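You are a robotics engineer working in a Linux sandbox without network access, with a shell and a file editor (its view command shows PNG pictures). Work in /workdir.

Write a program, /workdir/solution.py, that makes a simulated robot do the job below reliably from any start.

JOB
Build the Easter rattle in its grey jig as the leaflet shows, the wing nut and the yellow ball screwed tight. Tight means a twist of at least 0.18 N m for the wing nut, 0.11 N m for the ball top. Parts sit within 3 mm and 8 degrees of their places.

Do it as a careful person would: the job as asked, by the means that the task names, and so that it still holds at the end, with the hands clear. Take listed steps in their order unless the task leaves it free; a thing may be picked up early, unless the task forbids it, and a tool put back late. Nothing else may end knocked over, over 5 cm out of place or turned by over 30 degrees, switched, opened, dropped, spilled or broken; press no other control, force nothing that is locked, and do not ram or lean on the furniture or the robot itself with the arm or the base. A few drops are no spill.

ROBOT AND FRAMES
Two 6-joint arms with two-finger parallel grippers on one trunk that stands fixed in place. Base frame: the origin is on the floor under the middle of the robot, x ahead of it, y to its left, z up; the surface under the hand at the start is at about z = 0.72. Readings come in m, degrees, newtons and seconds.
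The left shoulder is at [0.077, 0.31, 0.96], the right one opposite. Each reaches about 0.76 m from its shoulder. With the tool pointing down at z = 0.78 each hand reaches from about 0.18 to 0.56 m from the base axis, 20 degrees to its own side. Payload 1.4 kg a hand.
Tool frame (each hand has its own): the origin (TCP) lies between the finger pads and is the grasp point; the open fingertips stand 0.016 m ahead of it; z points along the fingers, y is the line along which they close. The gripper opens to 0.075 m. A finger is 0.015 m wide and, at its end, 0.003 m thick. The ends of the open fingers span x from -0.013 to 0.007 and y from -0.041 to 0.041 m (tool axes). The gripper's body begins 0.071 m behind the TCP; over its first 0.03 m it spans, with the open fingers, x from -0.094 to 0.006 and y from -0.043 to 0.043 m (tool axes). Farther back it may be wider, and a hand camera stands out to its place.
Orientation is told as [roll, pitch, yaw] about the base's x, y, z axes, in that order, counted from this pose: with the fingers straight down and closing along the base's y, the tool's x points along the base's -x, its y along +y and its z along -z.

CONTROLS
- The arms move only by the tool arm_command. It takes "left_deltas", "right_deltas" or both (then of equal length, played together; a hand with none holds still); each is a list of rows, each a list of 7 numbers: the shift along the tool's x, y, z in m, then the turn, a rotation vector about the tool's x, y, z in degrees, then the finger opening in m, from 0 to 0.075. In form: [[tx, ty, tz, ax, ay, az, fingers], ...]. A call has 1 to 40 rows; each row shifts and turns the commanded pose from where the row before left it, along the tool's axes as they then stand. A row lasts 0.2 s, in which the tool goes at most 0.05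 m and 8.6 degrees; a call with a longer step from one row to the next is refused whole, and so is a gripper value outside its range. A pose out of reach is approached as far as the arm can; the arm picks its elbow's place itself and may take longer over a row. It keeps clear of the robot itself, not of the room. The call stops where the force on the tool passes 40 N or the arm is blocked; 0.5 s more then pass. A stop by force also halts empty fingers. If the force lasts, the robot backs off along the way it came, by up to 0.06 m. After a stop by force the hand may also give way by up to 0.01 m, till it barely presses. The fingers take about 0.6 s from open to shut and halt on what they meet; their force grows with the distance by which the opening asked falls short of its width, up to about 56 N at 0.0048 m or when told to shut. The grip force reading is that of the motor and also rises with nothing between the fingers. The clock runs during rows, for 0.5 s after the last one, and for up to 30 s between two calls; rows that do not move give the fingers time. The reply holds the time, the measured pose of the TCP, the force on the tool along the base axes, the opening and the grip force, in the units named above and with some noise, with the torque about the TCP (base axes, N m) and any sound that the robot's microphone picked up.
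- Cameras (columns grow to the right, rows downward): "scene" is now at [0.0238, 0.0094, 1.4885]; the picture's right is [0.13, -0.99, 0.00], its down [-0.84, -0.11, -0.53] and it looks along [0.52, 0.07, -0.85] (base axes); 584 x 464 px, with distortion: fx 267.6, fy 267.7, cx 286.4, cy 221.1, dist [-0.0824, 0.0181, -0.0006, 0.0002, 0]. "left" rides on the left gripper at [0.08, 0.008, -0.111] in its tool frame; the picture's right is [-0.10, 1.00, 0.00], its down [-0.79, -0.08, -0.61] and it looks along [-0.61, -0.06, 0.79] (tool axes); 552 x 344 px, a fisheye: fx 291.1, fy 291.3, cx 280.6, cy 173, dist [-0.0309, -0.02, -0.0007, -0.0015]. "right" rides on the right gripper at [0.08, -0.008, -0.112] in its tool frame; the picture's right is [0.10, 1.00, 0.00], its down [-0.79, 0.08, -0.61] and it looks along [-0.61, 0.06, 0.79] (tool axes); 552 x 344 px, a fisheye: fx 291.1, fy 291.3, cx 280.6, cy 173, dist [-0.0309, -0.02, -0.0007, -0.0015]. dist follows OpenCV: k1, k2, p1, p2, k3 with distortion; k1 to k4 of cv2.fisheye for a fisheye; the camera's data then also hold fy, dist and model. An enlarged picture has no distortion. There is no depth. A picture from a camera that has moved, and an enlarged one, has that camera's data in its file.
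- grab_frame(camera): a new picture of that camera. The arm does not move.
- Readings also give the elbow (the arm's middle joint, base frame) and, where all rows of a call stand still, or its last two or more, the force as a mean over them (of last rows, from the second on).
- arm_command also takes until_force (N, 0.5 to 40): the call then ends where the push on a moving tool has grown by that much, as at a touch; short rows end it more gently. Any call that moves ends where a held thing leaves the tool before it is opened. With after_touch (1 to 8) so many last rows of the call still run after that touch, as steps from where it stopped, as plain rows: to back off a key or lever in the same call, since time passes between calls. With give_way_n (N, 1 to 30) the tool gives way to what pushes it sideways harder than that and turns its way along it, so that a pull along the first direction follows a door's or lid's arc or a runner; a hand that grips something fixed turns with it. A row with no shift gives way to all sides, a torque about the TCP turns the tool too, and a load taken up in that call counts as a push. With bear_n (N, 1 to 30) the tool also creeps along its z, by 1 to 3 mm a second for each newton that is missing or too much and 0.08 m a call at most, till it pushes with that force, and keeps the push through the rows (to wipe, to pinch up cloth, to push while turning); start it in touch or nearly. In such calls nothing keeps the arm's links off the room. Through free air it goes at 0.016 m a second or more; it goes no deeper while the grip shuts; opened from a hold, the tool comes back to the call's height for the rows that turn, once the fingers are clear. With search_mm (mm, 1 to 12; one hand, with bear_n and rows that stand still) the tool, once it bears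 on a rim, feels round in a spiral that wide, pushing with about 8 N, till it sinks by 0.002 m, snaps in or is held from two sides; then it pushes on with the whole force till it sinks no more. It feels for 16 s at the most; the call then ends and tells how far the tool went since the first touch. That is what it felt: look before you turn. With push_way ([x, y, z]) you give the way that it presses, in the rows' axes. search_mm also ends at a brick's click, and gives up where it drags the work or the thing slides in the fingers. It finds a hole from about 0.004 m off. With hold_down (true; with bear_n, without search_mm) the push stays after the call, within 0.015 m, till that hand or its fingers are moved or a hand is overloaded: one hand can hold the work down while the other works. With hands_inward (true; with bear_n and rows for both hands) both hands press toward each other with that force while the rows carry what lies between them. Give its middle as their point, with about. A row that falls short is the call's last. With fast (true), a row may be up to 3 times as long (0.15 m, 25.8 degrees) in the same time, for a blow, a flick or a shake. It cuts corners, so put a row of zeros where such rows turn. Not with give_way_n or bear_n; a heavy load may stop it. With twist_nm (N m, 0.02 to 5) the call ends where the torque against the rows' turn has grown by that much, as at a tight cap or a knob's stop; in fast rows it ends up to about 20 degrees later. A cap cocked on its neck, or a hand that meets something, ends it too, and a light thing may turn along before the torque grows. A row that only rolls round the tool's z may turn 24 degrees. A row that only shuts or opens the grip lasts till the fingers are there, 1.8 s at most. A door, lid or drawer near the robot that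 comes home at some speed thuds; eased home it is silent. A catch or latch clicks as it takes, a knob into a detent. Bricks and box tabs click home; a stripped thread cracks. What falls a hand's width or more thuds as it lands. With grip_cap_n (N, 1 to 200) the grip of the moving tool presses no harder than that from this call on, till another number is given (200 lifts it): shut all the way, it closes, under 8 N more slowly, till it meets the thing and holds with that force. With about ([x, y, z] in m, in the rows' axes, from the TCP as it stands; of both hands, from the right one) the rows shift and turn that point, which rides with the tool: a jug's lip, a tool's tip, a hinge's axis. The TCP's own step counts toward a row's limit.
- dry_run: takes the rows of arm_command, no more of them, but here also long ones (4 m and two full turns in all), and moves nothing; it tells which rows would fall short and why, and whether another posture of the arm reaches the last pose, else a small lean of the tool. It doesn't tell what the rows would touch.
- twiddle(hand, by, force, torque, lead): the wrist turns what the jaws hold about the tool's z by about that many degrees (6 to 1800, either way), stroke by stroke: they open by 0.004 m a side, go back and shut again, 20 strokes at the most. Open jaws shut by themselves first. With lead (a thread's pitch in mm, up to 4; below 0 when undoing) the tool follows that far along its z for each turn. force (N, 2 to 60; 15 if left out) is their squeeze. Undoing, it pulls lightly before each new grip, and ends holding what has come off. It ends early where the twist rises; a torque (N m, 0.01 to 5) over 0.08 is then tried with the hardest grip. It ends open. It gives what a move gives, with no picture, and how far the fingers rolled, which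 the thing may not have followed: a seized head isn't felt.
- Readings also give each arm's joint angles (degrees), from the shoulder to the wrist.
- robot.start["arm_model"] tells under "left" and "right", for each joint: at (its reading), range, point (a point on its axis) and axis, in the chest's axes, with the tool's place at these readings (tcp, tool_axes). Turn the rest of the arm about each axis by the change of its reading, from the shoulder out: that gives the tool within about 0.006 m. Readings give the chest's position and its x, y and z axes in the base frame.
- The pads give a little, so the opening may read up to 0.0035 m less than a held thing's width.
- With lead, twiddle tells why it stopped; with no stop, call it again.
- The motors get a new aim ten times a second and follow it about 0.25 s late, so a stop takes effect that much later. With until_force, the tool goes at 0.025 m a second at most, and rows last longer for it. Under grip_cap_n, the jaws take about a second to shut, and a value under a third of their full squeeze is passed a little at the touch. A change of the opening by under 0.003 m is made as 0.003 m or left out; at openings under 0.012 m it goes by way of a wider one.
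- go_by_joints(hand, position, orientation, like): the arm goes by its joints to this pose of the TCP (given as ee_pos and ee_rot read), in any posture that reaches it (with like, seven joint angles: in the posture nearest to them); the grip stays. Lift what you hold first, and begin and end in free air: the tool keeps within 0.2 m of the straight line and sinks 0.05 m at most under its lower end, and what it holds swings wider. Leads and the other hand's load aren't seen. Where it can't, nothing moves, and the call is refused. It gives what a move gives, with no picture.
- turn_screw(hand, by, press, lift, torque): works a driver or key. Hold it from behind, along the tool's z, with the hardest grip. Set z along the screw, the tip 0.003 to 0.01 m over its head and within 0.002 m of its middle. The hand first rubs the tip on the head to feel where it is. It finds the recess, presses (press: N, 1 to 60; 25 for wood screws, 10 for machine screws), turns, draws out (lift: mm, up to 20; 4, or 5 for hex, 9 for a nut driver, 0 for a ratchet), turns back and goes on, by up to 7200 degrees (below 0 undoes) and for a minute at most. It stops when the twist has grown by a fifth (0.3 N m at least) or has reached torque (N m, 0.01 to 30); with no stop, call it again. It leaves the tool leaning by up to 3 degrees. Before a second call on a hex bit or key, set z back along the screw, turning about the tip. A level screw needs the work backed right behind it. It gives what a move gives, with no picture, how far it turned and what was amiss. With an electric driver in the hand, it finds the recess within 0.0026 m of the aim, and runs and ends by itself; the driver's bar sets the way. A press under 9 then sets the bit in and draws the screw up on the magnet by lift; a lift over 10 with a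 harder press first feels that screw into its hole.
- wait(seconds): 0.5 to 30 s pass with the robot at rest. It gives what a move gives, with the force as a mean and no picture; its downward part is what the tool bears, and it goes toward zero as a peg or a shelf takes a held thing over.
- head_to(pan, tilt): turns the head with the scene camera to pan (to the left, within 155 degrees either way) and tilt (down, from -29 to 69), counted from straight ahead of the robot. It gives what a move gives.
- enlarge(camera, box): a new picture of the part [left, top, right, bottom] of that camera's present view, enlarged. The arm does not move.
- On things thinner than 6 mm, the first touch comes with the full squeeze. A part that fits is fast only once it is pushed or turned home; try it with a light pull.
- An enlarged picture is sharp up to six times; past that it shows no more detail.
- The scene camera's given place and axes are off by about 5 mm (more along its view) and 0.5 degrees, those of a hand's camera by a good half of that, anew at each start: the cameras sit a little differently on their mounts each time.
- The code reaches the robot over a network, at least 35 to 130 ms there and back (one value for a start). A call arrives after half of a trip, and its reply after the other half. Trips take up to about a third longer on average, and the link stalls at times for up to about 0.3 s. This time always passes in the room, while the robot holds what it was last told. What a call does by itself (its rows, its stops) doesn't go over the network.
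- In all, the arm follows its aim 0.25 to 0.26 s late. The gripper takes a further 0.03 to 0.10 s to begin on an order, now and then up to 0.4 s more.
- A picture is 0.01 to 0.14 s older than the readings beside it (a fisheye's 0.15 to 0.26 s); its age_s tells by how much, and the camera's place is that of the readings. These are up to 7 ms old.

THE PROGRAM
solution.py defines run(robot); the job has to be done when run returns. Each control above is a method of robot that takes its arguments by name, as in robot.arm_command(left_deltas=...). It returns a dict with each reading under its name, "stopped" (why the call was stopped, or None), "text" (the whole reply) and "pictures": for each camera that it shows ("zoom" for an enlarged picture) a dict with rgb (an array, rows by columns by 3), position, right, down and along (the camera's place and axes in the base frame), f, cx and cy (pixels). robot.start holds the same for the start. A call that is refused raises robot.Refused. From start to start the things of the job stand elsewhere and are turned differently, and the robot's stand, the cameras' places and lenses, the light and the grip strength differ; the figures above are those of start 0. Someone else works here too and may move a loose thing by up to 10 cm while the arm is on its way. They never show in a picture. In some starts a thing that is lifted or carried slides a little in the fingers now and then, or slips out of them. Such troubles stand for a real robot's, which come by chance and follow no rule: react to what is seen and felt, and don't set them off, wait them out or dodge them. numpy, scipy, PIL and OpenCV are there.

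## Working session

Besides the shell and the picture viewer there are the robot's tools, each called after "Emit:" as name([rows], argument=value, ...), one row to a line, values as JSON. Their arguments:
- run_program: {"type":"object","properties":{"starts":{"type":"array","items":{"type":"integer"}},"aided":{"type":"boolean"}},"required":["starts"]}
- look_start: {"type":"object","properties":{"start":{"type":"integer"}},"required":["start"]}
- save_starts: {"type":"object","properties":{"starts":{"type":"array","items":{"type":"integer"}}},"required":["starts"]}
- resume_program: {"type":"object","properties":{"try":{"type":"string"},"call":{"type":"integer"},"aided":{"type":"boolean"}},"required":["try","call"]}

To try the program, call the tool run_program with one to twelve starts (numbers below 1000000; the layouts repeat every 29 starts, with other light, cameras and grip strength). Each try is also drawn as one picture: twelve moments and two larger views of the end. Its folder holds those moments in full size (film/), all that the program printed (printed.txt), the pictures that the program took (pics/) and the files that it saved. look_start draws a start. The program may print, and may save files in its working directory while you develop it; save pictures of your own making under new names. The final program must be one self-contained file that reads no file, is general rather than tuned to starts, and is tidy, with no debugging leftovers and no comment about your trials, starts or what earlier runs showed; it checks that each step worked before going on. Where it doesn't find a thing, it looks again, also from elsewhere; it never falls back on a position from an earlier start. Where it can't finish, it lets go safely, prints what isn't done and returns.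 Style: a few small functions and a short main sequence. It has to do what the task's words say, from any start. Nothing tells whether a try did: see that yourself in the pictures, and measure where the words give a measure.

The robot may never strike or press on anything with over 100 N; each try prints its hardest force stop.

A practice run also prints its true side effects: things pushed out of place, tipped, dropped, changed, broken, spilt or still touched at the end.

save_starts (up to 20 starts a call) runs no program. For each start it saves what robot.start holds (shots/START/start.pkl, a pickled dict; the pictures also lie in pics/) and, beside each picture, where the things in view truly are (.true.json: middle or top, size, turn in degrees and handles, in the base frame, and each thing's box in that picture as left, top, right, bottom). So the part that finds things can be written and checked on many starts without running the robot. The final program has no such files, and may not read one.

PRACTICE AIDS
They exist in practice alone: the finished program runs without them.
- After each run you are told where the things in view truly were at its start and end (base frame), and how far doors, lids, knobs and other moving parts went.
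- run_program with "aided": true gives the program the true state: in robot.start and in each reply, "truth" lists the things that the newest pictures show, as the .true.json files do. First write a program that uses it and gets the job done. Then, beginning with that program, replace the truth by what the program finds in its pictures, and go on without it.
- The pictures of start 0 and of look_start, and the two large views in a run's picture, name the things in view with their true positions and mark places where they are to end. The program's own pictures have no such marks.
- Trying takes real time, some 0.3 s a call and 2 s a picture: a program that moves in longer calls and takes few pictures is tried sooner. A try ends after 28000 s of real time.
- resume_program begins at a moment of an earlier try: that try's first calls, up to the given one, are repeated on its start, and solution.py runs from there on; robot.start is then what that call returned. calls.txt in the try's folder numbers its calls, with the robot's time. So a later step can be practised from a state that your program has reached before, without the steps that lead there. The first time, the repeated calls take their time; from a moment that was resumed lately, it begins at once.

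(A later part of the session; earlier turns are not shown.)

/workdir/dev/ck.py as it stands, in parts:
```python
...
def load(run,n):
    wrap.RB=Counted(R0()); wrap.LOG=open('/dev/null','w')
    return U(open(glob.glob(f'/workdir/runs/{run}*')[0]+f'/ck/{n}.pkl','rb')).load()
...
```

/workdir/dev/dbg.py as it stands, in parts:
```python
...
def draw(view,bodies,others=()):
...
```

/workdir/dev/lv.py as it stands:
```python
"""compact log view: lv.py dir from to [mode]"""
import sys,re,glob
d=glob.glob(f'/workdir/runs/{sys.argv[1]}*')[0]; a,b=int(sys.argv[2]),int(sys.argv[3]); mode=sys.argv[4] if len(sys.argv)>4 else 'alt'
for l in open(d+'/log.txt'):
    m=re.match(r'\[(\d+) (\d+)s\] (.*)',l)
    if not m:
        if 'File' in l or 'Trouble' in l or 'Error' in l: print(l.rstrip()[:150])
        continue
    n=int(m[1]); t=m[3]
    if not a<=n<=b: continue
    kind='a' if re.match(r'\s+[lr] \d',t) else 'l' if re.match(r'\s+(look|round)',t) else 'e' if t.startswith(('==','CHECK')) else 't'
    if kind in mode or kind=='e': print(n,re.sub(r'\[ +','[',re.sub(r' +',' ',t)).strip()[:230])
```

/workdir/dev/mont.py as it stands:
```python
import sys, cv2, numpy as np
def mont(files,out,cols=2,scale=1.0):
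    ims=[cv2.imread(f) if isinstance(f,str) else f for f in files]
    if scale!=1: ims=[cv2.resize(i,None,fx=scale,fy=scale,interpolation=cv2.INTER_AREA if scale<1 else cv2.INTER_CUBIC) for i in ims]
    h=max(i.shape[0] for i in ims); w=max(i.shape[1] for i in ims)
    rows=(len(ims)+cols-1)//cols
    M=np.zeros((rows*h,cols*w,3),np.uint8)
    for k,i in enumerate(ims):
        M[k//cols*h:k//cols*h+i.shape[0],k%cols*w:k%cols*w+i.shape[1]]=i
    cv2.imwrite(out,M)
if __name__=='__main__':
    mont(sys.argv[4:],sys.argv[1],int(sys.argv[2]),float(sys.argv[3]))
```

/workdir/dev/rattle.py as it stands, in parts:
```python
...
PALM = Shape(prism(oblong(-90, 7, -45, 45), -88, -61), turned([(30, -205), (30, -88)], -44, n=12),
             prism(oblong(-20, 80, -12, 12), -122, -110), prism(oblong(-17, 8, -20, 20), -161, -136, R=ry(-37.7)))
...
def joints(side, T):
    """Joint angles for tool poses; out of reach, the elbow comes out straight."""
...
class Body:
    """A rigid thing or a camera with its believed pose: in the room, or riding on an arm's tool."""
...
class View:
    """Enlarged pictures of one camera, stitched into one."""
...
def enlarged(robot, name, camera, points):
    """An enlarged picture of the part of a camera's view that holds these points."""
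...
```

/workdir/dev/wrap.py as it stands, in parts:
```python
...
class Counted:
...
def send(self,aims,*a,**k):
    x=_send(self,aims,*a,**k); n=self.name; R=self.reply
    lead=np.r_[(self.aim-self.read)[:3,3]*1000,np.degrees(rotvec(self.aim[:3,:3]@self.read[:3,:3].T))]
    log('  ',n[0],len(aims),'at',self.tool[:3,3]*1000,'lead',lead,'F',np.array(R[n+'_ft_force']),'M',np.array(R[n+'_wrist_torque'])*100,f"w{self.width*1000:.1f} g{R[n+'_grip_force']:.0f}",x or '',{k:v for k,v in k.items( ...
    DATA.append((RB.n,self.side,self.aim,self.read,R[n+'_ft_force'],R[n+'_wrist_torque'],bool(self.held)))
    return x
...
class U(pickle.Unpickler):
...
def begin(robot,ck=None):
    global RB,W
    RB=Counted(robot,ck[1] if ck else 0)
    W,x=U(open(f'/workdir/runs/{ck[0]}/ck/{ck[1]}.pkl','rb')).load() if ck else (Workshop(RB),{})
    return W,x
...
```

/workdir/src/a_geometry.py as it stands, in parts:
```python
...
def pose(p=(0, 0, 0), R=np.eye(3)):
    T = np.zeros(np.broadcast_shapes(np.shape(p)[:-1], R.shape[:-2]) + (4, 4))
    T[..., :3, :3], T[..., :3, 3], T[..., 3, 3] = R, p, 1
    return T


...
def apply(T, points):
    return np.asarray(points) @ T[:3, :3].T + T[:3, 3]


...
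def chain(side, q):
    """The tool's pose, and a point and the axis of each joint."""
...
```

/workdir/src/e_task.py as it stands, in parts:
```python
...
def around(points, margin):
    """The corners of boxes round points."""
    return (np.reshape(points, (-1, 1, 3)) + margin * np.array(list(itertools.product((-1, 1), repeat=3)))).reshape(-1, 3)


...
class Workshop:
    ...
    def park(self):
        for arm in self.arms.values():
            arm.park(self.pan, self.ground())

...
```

View /tmp/a.png

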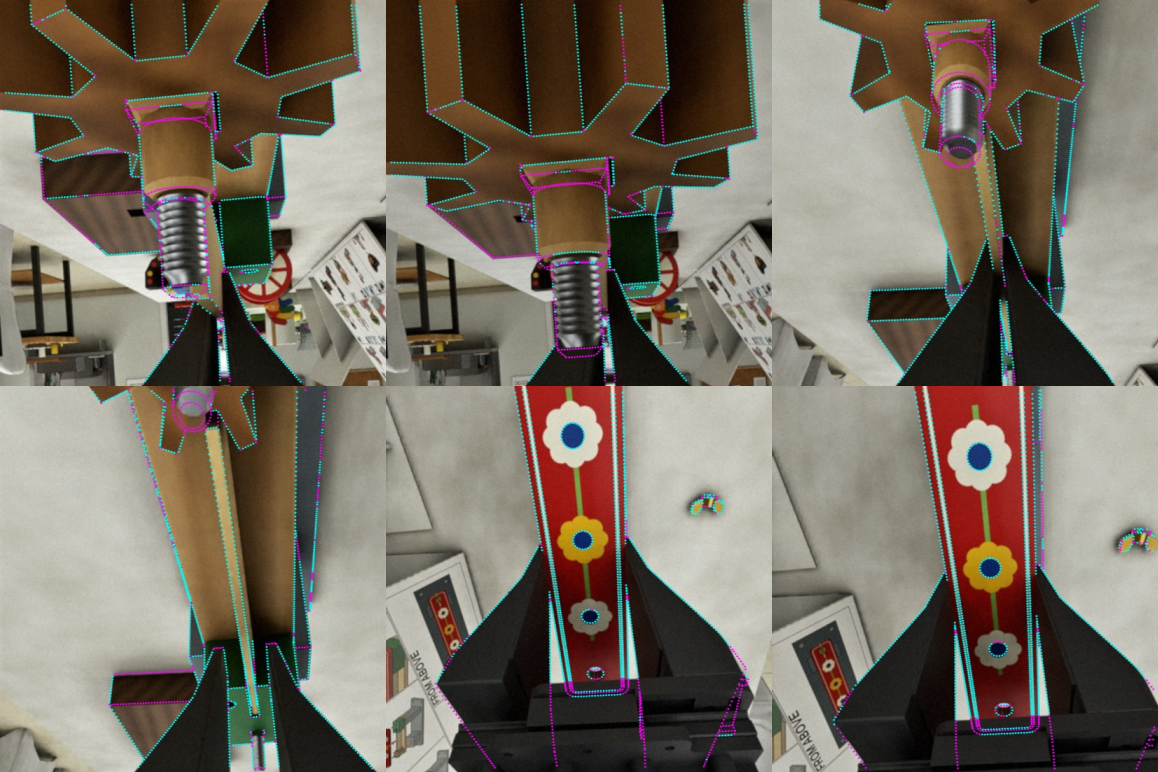

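```bash
cd /workdir/dev; python lv.py 023_start3 119 165 lt | cut -c1-130 | awk 'NR<8 || /thread/'; python lv.py 023_start3 456 493 t | cut -c1-130; python lv.py 023_start3 598 690 t | cut -c1-130 | awk 'NR%2==0 || !/thread/'; python lv.py 023_start3 670 678 a | cut -c1-200
```

```text
119 look f264 plain 0.67 1.4/0.4
119 CHECKPOINT 119 picked
119 == thread_on left
123 round plain 0.60 0.1/0.2; fingers 0.58 0.1/0.1; cog 0.68 7.2/1.0
125 look f215 plain 0.62 0.1/0.1; jig 0.68 2.6/0.6; handle 0.55 2.4/2.1
127 look f215 plain 0.64 0.1/0.1; jig 0.73 1.7/0.3; handle 0.60 1.2/0.2
127 thread plain 56.7 1.8 58.0 0 [-1.6 0.4 56.7 0.6 -0. -0. ] [0. 0. 0. 0. 0. 0.]
129 thread plain 56.3 1.4 58.0 1 [-0.7 0.7 56.3 0.5 0.1 0.2] [1. -0.3 0. -0.1 0. 0. ]
131 thread plain 55.6 1.0 58.0 2 [0.6 0.5 55.6 0.5 0.2 0.2] [1.4 -0.7 0. -0.1 0. 0. ]
133 thread plain 55.7 1.1 58.0 3 [0.6 0.5 55.7 0.4 0.2 0.3] [1.1 -1. 0. -0.1 0. 0. ]
135 thread plain 50.9 1.3 51.7 0 [0.8 0.3 50.9 0.5 -0. 0.3] [0.7 -1.2 0. -0.1 0. 0. ]
137 thread plain 44.5 1.4 46.9 0 [-1. 0.4 44.5 0.5 0.5 0.1] [0.2 -1.4 0. -0.1 0. 0. ]
139 thread plain 40.0 0.6 40.5 0 [0.2 0.4 40. 0.5 0.5 0.1] [0.8 -1.6 0. -0.1 -0. 0. ]
141 thread plain 30.7 1.3 36.0 0 [-0.9 0.5 30.7 0.6 0.5 0. ] [0.7 -1.9 0. -0.2 -0.1 0. ]
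143 thread plain 26.6 0.6 26.7 0 [0.2 -0.5 26.6 0.2 -0.2 -0. ] [1.3 -2.1 0. -0.3 -0.1 0. ]
145 thread plain 21.5 0.6 22.6 0 [-0.2 -0.4 21.5 0.2 -0.1 -0. ] [1.1 -1.9 0. -0.3 -0.1 0. ]
147 thread plain 15.8 0.6 17.5 0 [-0.2 -0.3 15.8 0.3 -0.1 -0.1] [1.2 -1.6 0. -0.3 -0.1 0. ]
149 thread plain 10.6 0.8 11.8 0 [-0.3 -0.5 10.6 0.3 -0.1 -0. ] [1.4 -1.4 0. -0.3 -0.1 0. ]
151 thread plain 6.2 1.2 6.6 0 [0.3 1. 6.2 0.3 -0.1 0. ] [1.6 -1.2 0. -0.3 -0.1 0. ]
153 thread plain 6.0 1.7 2.2 0 [0.6 1.3 6. 0.4 -0. 0.2] [1.4 -1.8 0. -0.3 -0.1 0. ]
155 thread plain 5.5 2.0 0.2 0 [0.7 1.4 5.5 0.6 -0.1 0.3] [1. -2.5 0. -0.3 -0.1 0. ]
157 thread plain 5.5 2.1 -1.8 0 [0.8 1.5 5.5 0.7 -0.1 0.3] [0.6 -3.4 0. -0.4 -0.1 0. ]
159 thread plain 5.6 2.1 -2.8 1 [0.8 1.5 5.6 0.6 0.2 0.4] [0.1 -4. 0. -0.5 -0.1 0. ]
161 thread plain 5.3 1.8 -3.8 2 [0.6 0.9 5.3 1. -0.4 0.4] [-0.3 -4. 0. -0.6 -0.1 0. ]
163 thread plain 4.9 2.6 -4.7 3 [1. 1.5 4.9 0.8 -0.1 0.6] [-0.7 -4. 0. -0.9 -0.1 0. ]
165 thread plain 3.4 1.7 -5.1 4 [0.5 0.8 3.4 1.9 -0. 0.3] [-1.3 -4. 0. -1.1 -0.1 -0.1]
456 CHECKPOINT 456 picked
456 == thread_on left
464 thread plain 56.8 2.6 58.0 0 [-2. -1.1 56.8 0.8 0.3 -0.3] [0. 0. 0. 0. 0. 0.]
466 thread plain 56.3 1.4 58.0 1 [-1.1 0.2 56.3 0.2 0.5 -0.1] [1.2 0.6 0. -0.2 0. 0. ]
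468 thread plain 54.6 0.5 58.0 2 [0.3 -0.2 54.6 0.2 0.2 -0.1] [1.8 0.5 0. -0.2 -0. 0. ]
470 thread plain 47.8 0.8 50.6 0 [-0.6 0.3 47.8 0.2 0.3 -0. ] [1.7 0.6 0. -0.2 -0. 0. ]
472 thread plain 42.9 0.4 43.8 0 [0.3 -0.1 42.9 0.1 0.1 -0. ] [2. 0.4 0. -0.2 -0. 0. ]
474 thread plain 38.6 0.8 38.9 0 [0.8 -0.2 38.6 0.1 -0. 0. ] [1.9 0.5 0. -0.2 -0. 0. ]
476 thread plain 31.8 1.5 34.6 0 [-1. 0.6 31.8 0.2 0.7 0.1] [1.4 0.6 0. -0.2 -0. 0. ]
478 thread plain 26.7 1.1 27.8 0 [1. 0.4 26.7 0.2 0. 0. ] [2. 0.2 0. -0.2 -0.2 0. ]
480 thread plain 21.8 0.9 22.7 0 [0.8 0.3 21.8 0.3 -0.1 0. ] [1.4 0. 0. -0.2 -0.2 0. ]
482 thread plain 16.9 0.7 17.8 0 [0.6 0.1 16.9 0.3 -0.2 0. ] [0.9 -0.2 0. -0.2 -0.2 0. ]
484 thread plain 10.9 0.6 12.9 0 [0. -0.3 10.9 0.4 0.1 0.1] [0.6 -0.3 0. -0.2 -0.2 0. ]
486 thread plain 5.5 1.2 6.9 0 [-0.2 0.9 5.5 0.4 0. 0.2] [0.5 -0.1 0. -0.2 -0.2 0. ]
488 thread plain 1.2 1.1 1.5 0 [-0.1 0.8 1.2 0.4 -0.2 0.2] [0.7 -0.6 0. -0.2 -0.2 0. ]
490 thread plain -0.2 0.8 -2.8 0 [-0.1 0.5 -0.2 0.2 -0.4 0.2] [0.7 -1.1 0. -0.2 -0.2 0. ]
493 inspect plain 0.1 1.2 [0.5 -0.6 -0.1 0.4 0.1 0.2]
493 CHECKPOINT 493 step
493 CHECKPOINT 493 done plain
493 == plan cog
493 == pick left cog 544
598 CHECKPOINT 598 picked
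598 == thread_on right
608 thread block 50.5 1.5 51.0 1 [-0.2 -1.4 50.5 -0.1 0.3 -0.3] [-0.3 0.9 0. 0. 0. 0.1]
612 thread block 46.5 3.6 51.0 3 [-3.2 -0.5 46.5 -0.1 0.8 -0.3] [-0.6 1.4 0. 0. 0. 0.1]
616 thread block 47.1 1.3 42.5 1 [0.6 1. 47.1 0.2 -0.1 -0.1] [1. 1.1 0. 0. -0.2 0.1]
620 thread block 47.0 1.1 42.5 3 [0.6 0.9 47. 0.3 -0.4 -0. ] [0.3 0.1 0. 0. -0.2 0.1]
624 thread block 47.1 2.5 39.5 1 [1.8 1.1 47.1 1. -0.9 0.2] [-0.5 -1.1 0. -0. -0.2 0.1]
628 thread block 32.5 2.7 36.0 0 [-1. -2.2 32.5 -0.5 0.2 0.3] [-1.3 -0.7 0. -0.4 0.1 0.1]
632 thread block 21.3 1.4 25.2 0 [-0.4 -1.2 21.3 -0.4 0.2 -0.1] [-1. 1.2 0. -0.3 0.1 0.1]
636 thread block 10.7 1.9 12.0 0 [0.9 -1.4 10.7 -0.2 -0.1 -0.4] [-0.8 2.8 0. -0.3 0.1 0.1]
640 thread block 10.9 2.3 4.7 0 [1. -1.6 10.9 -0.3 -0.1 -0.8] [-1.8 4. 0. -0.3 0.1 0.3]
644 thread block 1.7 4.9 -2.8 0 [2.1 -2.9 1.7 -2.6 -0.2 -1.9] [-3.3 4. 0. -0.3 0.1 1.2]
648 thread block 5.3 5.6 -5.8 1 [2.3 -3. 5.3 3.6 0.6 -1.5] [-4. 4. 0. 1.4 0.1 1.4]
652 thread block 6.6 4.7 -5.3 3 [1.7 -3.8 6.6 0.7 0.1 0.6] [-4. 4. 0. -0.5 -0.3 1.4]
656 thread block 6.4 5.5 -4.4 5 [1.6 -4.1 6.4 1.5 0.8 1. ] [-4. 4. 0. -0.7 -0.3 1.4]
660 thread block 3.4 3.8 -0.1 0 [1.9 -2. 3.4 0.1 1.4 -1.4] [-0.8 1.3 0. 1.2 -0.5 0.6]
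664 thread block 2.3 3.8 -4.1 0 [2. -1.9 2.3 0.4 1.2 -1.4] [-3.1 3.6 0. 1.2 -1.4 1.4]
668 thread block 2.2 3.9 -6.1 2 [2. -1.8 2.2 0.7 1.1 -1.6] [-4. 4. 0. 0.9 -1.4 1.4]
673 inspect block -6.5 31.3 [27.1 -1.3 6.5 1.3 -2.1 -8.2]
673 CHECKPOINT 673 step
673 == plan block
673 == pick left block 461
676 == TROUBLE the right arm was stopped: stopped in row 9 (right hand): the arm was blocked; the commanded pose is now the measur
676 CHECKPOINT 676 trouble
676 == recover
676 == survey
688 lost block
688 search block 13.7
688 == plan block
688 == TROUBLE no grasp reaches the block
688 CHECKPOINT 688 trouble
688 == recover
688 == survey
671 r 0 at [566.4 17.8 827.2] lead [-0.7 -3.1 -7.8 -0. -0.5 0.3] F [7.5 -0.4 3.5] M [1. -2. -1.] w52.2 g0
672 r 2 at [543.5 11. 806.8] lead [-7.4 -5.3 0.1 -1. 2.3 -0.4] F [1. 1.4 -2.3] M [2. 5. 0.] w52.2 g1
673 CHECKPOINT 673 step
673 == plan block
673 == pick left block 461
674 r 1 at [561. 16.7 824.5] lead [-17. -3.8 -15.8 -1.7 5.2 -0.2] F [-0.2 -2.4 0.8] M [12. 0. 0.] w52.2 g2
675 r 19 at [564.6 22.2 912.1] lead [-343.8 -530.1 72.1 -23.5 73.5 -135.3] F [-0.9 -1.3 2. ] M [0. -15. -2.] w52.2 g0
676 r 32 at [471.4 50.1 796.5] lead [0. 0. 0. 0. 0. 0.] F [2.7 0.6 -0.5] M [-1. -3. 0.] w52.2 g0 stopped in row 9 (right hand): the arm was blocked; the commanded pose is now the measured one
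676 == TROUBLE the right arm was stopped: stopped in row 9 (right hand): the arm was blocked; the commanded pose is now the measured one
676 CHECKPOINT 676 trouble
676 == recover
676 == survey
677 r 1 at [471.4 50.3 796.5] lead [0.1 -0.2 0.1 -0. 0. -0. ] F [1. -1.1 -0.3] M [0. 1. -1.] w52.2 g0
```

```bash
cd /workdir/runs/023_start3/ov; ls | awk '$1>"0120" && $1<"0140" || $1>"0660"' | tr '\n' ' '
```

```text
0123.jpg 0125.jpg 0127.jpg 0129.jpg 0131.jpg 0133.jpg 0135.jpg 0137.jpg 0139.jpg 0660.jpg 0662.jpg 0664.jpg 0666.jpg 0668.jpg 0670.jpg 0673.jpg 0688.jpg 0696.jpg 
```

```bash
cd /workdir/dev; python - <<'EOF'
import pickle,sys
from rattle import *
np.set_printoptions(precision=1,suppress=True,linewidth=200)
D=pickle.load(open('/workdir/runs/023_start3/data.pkl','rb'))
for n,side,aim,read,F,M,h in D:
    if n in (599,600,601,603,607,615,631,645,667,669,671,672,674,675,676): print(n,side,aim[:3,3]*1000,read[:3,3]*1000,np.degrees(joints(side,aim)),np.degrees(joints(side,read)))
EOF
cd /workdir/runs/023_start3/ov; python /workdir/dev/mont.py /tmp/a.png 3 0.7 0151.jpg 0157.jpg 0606.jpg 0640.jpg 0648.jpg 0673.jpg
```

```text
599 -1 [ 578.5 -299.   909.7] [ 576.4 -298.5  903.5] [ -3.8  26.7  98.9   7.3  73.8 -14.7] [ -3.8  27.3  98.9   7.8  73.8 -14.7]
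600 -1 [565.5  11.8 907.3] [564.7   9.5 907.4] [ 21.6  70.9  19.4  63.6  39.8 -56.3] [ 21.4  70.1  20.7  63.5  40.1 -56.4]
601 -1 [565.5  11.8 907.3] [564.7   9.5 907.4] [ 21.6  70.9  19.4  63.6  39.8 -56.3] [ 21.4  70.1  20.7  63.5  40.1 -56.4]
603 -1 [566.9  12.9 889.5] [565.8   9.6 884.1] [ 21.7  67.5  30.1  55.7  40.3 -56. ] [ 21.5  68.5  29.   57.2  40.4 -56.4]
607 -1 [566.6  15.1 880.7] [566.5  12.6 881.4] [ 22.   70.9  24.9  58.9  40.6 -57.4] [ 21.8  71.3  23.9  60.   40.7 -57.5]
615 -1 [567.9  14.6 871.8] [567.5  14.  876.4] [ 22.   71.3  26.1  57.6  40.7 -58.2] [ 21.9  70.6  26.5  57.7  40.7 -57.9]
631 -1 [565.6  15.4 854.6] [567.1  13.5 849.6] [ 22.1  69.5  33.4  52.1  40.9 -57.7] [ 22.   70.9  31.6  53.2  41.  -58.2]
645 -1 [561.6  21.6 823.2] [567.4  15.  829.8] [ 22.1  76.3  27.7  54.4  37.  -62.8] [ 21.8  75.4  27.2  54.8  39.4 -60.5]
667 -1 [561.4  19.8 821.8] [565.7  13.9 829.7] [ 21.9  76.6  27.4  55.2  36.5 -65. ] [ 21.1  80.5  17.9  60.7  36.4 -61.5]
669 -1 [561.1  20.1 820.8] [566.2  14.  830.4] [ 21.9  77.1  26.7  55.6  36.3 -65.1] [ 21.1  79.7  19.3  59.8  36.4 -61.5]
671 -1 [561.1  20.1 820.8] [561.8  23.2 828.6] [ 21.9  77.1  26.7  55.6  36.3 -65.1] [ 22.1  80.3  18.6  60.3  36.3 -64.2]
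672 -1 [531.   10.7 808.3] [538.4  16.  808.2] [ 22.1  81.8  18.6  68.6  36.3 -64.2] [ 22.3  84.3  13.8  68.7  36.2 -64.6]
674 -1 [538.9  16.4 808.4] [555.9  20.2 824.2] [ 22.3  81.8  18.8  65.6  36.2 -64.4] [ 22.1  82.8  13.8  64.9  36.5 -65.2]
675 -1 [ 215.5 -504.5  983.7] [559.3  25.6 911.6] [-53.3   6.6  96.9  76.9  89.1  -0.3] [ 22.5  73.7  13.8  67.2  36.5 -64.3]
676 -1 [467.   53.1 796.7] [467.   53.1 796.7] [  28.5   83.3   18.8   82.7   33.1 -101.6] [  28.5   83.3   18.8   82.7   33.1 -101.6]
```

View /tmp/a.png

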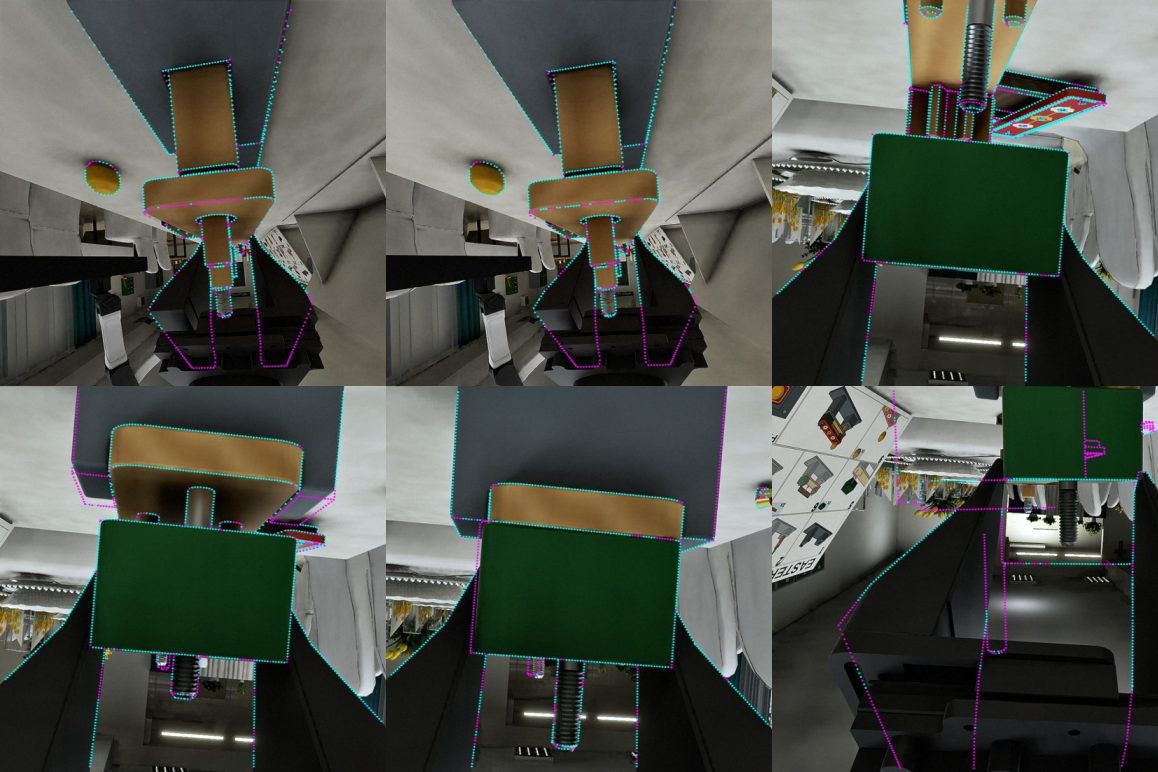

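```bash
cat > /workdir/solution.py <<'EOF'
import sys
sys.path.insert(0,'/workdir/dev')
from wrap import *
def run(robot):
    print([j['range'] for j in robot.start['arm_model']['right']['joints']] if 'joints' in robot.start['arm_model']['right'] else robot.start['arm_model']['right'])
    w,x=begin(robot); w.park(); arm=w.arms[-1]
    def show(tag):
        t=[l for l in arm.reply['text'].split('\n') if 'reach' in l or 'short' in l]
        print(tag,'aim',np.degrees(joints(-1,arm.aim)),'ik',np.degrees(joints(-1,arm.read))[1:4],'j',np.array(arm.reply['right_joint angles'])[[1,3,4]],'lead',(arm.aim-arm.read)[:3,3]*1000,t)
    q=np.radians([21.6,50,50,50,40,-56]); a=joints(-1,arm.aim)
    arm.send([chain(-1,a+(q-a)*s)[0] for s in np.linspace(0,1,12)],rest=1); show('go')
    for e in (35,28,24,20,16,24,35):
        q=np.radians([21.6,50+(50-e)/2,e,50+(50-e)/2,40,-56]); arm.send([chain(-1,q)[0]],rest=1); show(e)
    T=arm.aim
    for d in (0.02,0.04,0.02,0):
        arm.send([pose([d,d/2,0])@T],rest=1); show(d)
EOF
```

```text
(no output)
```

Emit:
run_program(starts=[3])

```text
start 3: the program ran to its end; ended at 28 s after 18 calls; force stops 0; side effects: none; picture: runs/026_start3/film.png
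truly, at the start (base frame, m): rattle handle middle [0.478, -0.137, 0.789], turned -98.0 degrees; plain cheek middle [0.608, 0.489, 0.756], turned -5.0 degrees; cog wheel middle [0.452, -0.032, 0.732], turned 155.0 degrees; slotted end block middle [0.576, -0.135, 0.733], turned -135.0 degrees; wooden reed middle [0.474, -0.233, 0.753], turned -98.0 degrees; painted cheek middle [0.464, 0.487, 0.738], turned -105.0 degrees; wing nut middle [0.399, 0.284, 0.727], turned -45.0 degrees; ball top middle [0.433, 0.074, 0.734], turned 53.0 degrees; rooster body middle [0.487, -0.495, 0.746], turned -90.0 degrees; axle block middle [0.49, -0.64, 0.741], turned -90.0 degrees; cart wheel middle [0.61, -0.485, 0.769], turned -90.0 degrees; cart wheel middle [0.61, -0.42, 0.769], turned -90.0 degrees; rattle parts block middle [0.449, -0.194, 0.735], turned -98.0 degrees; linchpin middle [0.61, -0.545, 0.746], turned -90.0 degrees; wheel parts block middle [0.61, -0.535, 0.731], turned -90.0 degrees; linchpin middle [0.61, -0.595, 0.746], turned -90.0 degrees
truly, at the end (base frame, m): rattle handle middle [0.478, -0.137, 0.789], turned -98.0 degrees; plain cheek middle [0.608, 0.489, 0.756], turned -5.0 degrees; cog wheel middle [0.452, -0.032, 0.732], turned 155.0 degrees; slotted end block middle [0.576, -0.135, 0.733], turned -135.0 degrees; wooden reed middle [0.474, -0.233, 0.753], turned -98.0 degrees; painted cheek middle [0.464, 0.487, 0.738], turned -105.0 degrees; wing nut middle [0.399, 0.284, 0.727], turned -45.0 degrees; ball top middle [0.433, 0.074, 0.734], turned 53.0 degrees; rattle parts block middle [0.449, -0.194, 0.735], turned -98.0 degrees; candelabrum leaflet middle [0.831, -0.09, 0.853], turned 90.0 degrees; cheek rest middle [0.507, 0.476, 0.727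], turned -105.0 degrees
{'at': [-33.74, 4.7, 0.0, 101.67, 73.29, 90.61, -33.57], 'range': [[-148.0, 173.0], [-88.0, 118.0], [0.0, 0.0], [2.0, 175.0], [-88.0, 88.0], [2.0, 178.0], [-118.0, 118.0]], 'point': [[0.06, -0.3, -0.0409], [0.0766, -0.3111, 0.0], [0.0766, -0.3111, 0.0], [0.0946, -0.3231, 0.2631], [0.3042, -0.463, 0.2516], [0.3374, -0.4852, 0.1779], [0.3045, -0.4637, 0.1423]], 'axis': [[0.0, 0.0, 1.0], [0.5554, 0.8316, 0.0], [0.0, 0.0, 0.0], [0.5554, 0.8316, 0.0], [0.5554, 0.8316, 0.0], [-0.8316, 0.5554, -0.0061], [-0.0009, -0.0122, -0.9999]], 'slides': [False, False, False, False, False, False, False], 'tcp': [0.2604, -0.4652, 0.0114], 'tool_axes': [[-1.0, 0.0029, 0.0008], [0.0029, 0.9999, -0.0122], [-0.0009, -0.0122, -0.9999]]}
go aim [ 21.6  50.   50.   50.   40.  -56. ] ik [50.4 48.7 51.4] j [50.5 48.5 51.6] lead [ 0.1  1.1 -1.5] []
35 aim [ 21.6  57.5  34.9  57.5  40.  -56. ] ik [56.4 36.7 56.5] j [56.3 36.8 56.5] lead [ 0.6  1.  -2.4] []
28 aim [ 21.6  61.   27.9  61.   40.  -56. ] ik [59.1 31.4 59.2] j [59.  31.7 59. ] lead [ 1.2  1.5 -1.3] []
24 aim [ 21.6  63.   23.9  63.   40.  -56. ] ik [60.9 27.9 60.9] j [60.6 28.5 60.4] lead [ 0.3  1.5 -1.4] []
20 aim [ 21.6  64.9  20.2  64.9  40.  -56. ] ik [62.3 25.1 62. ] j [62.4 25.  62.1] lead [-0.3  1.1 -1.2] []
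16 aim [ 21.6  67.5  14.9  67.6  40.  -56. ] ik [63.5 22.7 63.2] j [63.5 22.7 63.2] lead [-0.7  1.2 -2. ] []
24 aim [ 21.6  63.   23.9  63.   40.  -56. ] ik [62.2 26.8 61.4] j [62.5 26.4 61.7] lead [0.2 1.3 6.6] []
35 aim [ 21.6  57.5  34.9  57.5  40.  -56. ] ik [57.  36.2 56.9] j [57.1 36.  57.1] lead [0.7 0.9 1.4] []
0.02 aim [ 21.8  68.8  13.8  67.2  40.1 -55.7] ik [63.9 22.1 63.6] j [64.  21.9 63.7] lead [11.7  7.3 -2.2] ["right hand out of reach, approached as far as the arm can: row 1 (row 1: the arm can't take that pose from this posture; short by 0.016 m and 0.0 degrees)"]
0.04 aim [ 22.   69.6  13.8  66.2  40.2 -55.5] ik [65.4 19.4 64.8] j [65.6 19.1 65. ] lead [30.6 16.6 -1.3] ["right hand out of reach, approached as far as the arm can: row 1 (row 1: the arm can't take that pose from this posture; short by 0.019 m and 0.0 degrees)"]
0.02 aim [ 21.8  68.8  13.8  67.2  40.1 -55.7] ik [51.8 46.6 51.9] j [51.8 46.5 52. ] lead [31.6 14.5  4.5] []
0 aim [ 21.6  57.5  34.9  57.5  40.  -56. ] ik [44.3 59.7 46.7] j [44.3 59.6 46.8] lead [31.9 14.9  3.8] []
```

```bash
cd /workdir/dev; python lv.py 023_start3 165 226 t | cut -c1-120 | awk 'NR%2==1'; cat > /workdir/solution.py <<'EOF'
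import sys
sys.path.insert(0,'/workdir/dev')
from wrap import *
def run(robot):
    w,arm,v=None,None,None
    import wrap
    wrap.RB=Counted(robot,160)
    w,side,*_=U(open('/workdir/runs/023_start3/lk/159.pkl','rb')).load(); arm=w.arms[side]
    pts=around(apply(w.things['jig'].T,[[-.03,0,.04],[.19,0,.04],[-.03,0,.16],[.19,0,.16]]),0.02)
    v=View([enlarged(robot,'scene',w.head,pts)],w.head)
    cv2.imwrite('head.jpg',dbg.draw(v,[*w.things.values(),arm.jaws,Body(PALM,np.eye(4),arm)])); cv2.imwrite('raw.png',v.rgb[...,::-1]); print(v.f,v.size)
EOF
```

```text
165 thread plain 3.4 1.7 -5.1 4 [0.5 0.8 3.4 1.9 -0. 0.3] [-1.3 -4. 0. -1.1 -0.1 -0.1]
169 thread plain 10.0 2.5 14.1 0 [-0.4 2. 10. 0.6 0.3 0.3] [-0. -0. 0. -0. -0. -0.]
173 thread plain 6.0 1.2 2.4 0 [-0.2 1.1 6. 0.5 -0.4 -0. ] [0.5 -2. 0. -0.2 0. 0. ]
177 thread plain 6.6 2.7 -0.6 1 [1.5 1. 6.6 0.3 0.5 0.7] [0.6 -3.2 0. -0.3 0. 0. ]
181 thread plain 7.0 2.0 -2.6 3 [1. 1. 7. 0.1 -0. 0.5] [-1.3 -4. 0. -0.3 -0. -0.3]
185 thread plain 6.9 1.4 -3.1 5 [0.5 0.9 6.9 0.2 -0.5 0.3] [-2.4 -4. 0. -0.3 -0. -0.3]
189 thread plain 9.6 1.0 7.7 0 [0.1 0.9 9.6 0.4 -0.1 0.1] [0.5 -0.9 0. 0. 0. 0. ]
193 thread plain 6.6 0.9 2.5 0 [0.1 0.7 6.6 0.5 0.1 0.1] [0.3 -1.8 0. -0. 0. 0. ]
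197 thread plain 6.6 1.8 -0.5 1 [0.9 0.7 6.6 0.4 0.3 0.5] [0.1 -2.5 0. -0. 0. 0. ]
201 thread plain 7.0 2.0 -2.5 3 [1. 0.7 7. 0.2 0.1 0.6] [-0.9 -3.4 0. -0. 0. -0.1]
205 thread plain 7.2 1.5 -3.3 5 [0.6 0.7 7.2 0.2 0.1 0.5] [-2.2 -4. 0. -0. 0. -0.4]
209 thread plain 6.7 1.2 3.7 0 [0.5 0.7 6.7 0.4 -0.1 0.3] [0.3 -1.1 0. -0. -0.1 0. ]
213 thread plain 6.7 1.0 -0.3 0 [0.2 0.6 6.7 0.4 -0.1 0.3] [-0.1 -1.8 0. -0. -0.1 0. ]
217 thread plain 7.0 1.7 -2.3 2 [0.8 0.6 7. 0.2 0.2 0.5] [-0.8 -2.6 0. -0. -0.1 -0.1]
221 thread plain 7.1 1.3 -3.2 4 [0.5 0.6 7.1 0.2 -0.2 0.4] [-1.8 -3.2 0. -0. -0.1 -0.2]
225 thread plain 17.1 1.3 15.1 0 [0.1 1.2 17.1 0.3 0.1 -0. ] [-0. -0. 0. -0. -0. -0.]
226 CHECKPOINT 226 trouble
226 == plan plain
```

Emit:
resume_program(try="023_start3", call=159)

```text
start 3: the program ran to its end; ended at 193 s after 1 calls; force stops 0; side effects: rattle lower is still touched; picture: runs/027_start3/film.png
truly, at the start (base frame, m): rattle handle middle [0.478, -0.137, 0.789], turned -98.0 degrees; plain cheek middle [0.608, 0.489, 0.756], turned -5.0 degrees; cog wheel middle [0.452, -0.032, 0.732], turned 155.0 degrees; slotted end block middle [0.576, -0.135, 0.733], turned -135.0 degrees; wooden reed middle [0.474, -0.233, 0.753], turned -98.0 degrees; painted cheek middle [0.464, 0.487, 0.738], turned -105.0 degrees; wing nut middle [0.399, 0.284, 0.727], turned -45.0 degrees; ball top middle [0.433, 0.074, 0.734], turned 53.0 degrees; rooster body middle [0.487, -0.495, 0.746], turned -90.0 degrees; axle block middle [0.49, -0.64, 0.741], turned -90.0 degrees; cart wheel middle [0.61, -0.485, 0.769], turned -90.0 degrees; cart wheel middle [0.61, -0.42, 0.769], turned -90.0 degrees; rattle parts block middle [0.449, -0.194,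 0.735], turned -98.0 degrees; linchpin middle [0.61, -0.545, 0.746], turned -90.0 degrees; wheel parts block middle [0.61, -0.535, 0.731], turned -90.0 degrees; linchpin middle [0.61, -0.595, 0.746], turned -90.0 degrees
truly, at the end (base frame, m): rattle handle middle [0.566, 0.169, 0.791], turned -90.0 degrees; plain cheek middle [0.567, 0.089, 0.834], turned -89.0 degrees; cog wheel middle [0.452, -0.032, 0.732], turned 155.0 degrees; slotted end block middle [0.576, -0.135, 0.733], turned -135.0 degrees; wooden reed middle [0.473, -0.232, 0.753], turned -98.0 degrees; painted cheek middle [0.464, 0.488, 0.738], turned -105.0 degrees; wing nut middle [0.399, 0.284, 0.727], turned -45.0 degrees; ball top middle [0.433, 0.074, 0.734], turned 53.0 degrees; rattle parts block middle [0.448, -0.193, 0.735], turned -98.0 degrees; candelabrum leaflet middle [0.831, -0.09, 0.853], turned 90.0 degrees; rooster body middle [0.487, -0.495, 0.746], turned -90.0 degrees; rattle leaflet middle [0.847, 0.366, 0.853], turned -85.0 degrees; axle block middle [0.49, -0.64, 0.741], turned -90.0 degrees; cheek rest middle [0.507, 0.476, 0.727], turned -105.0 degrees
1769.7 [584 462]
```

```bash
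cd /workdir/runs/027_start3; python /workdir/dev/mont.py /tmp/a.png 2 1.0 raw.png head.jpg
```

```text
(no output)
```

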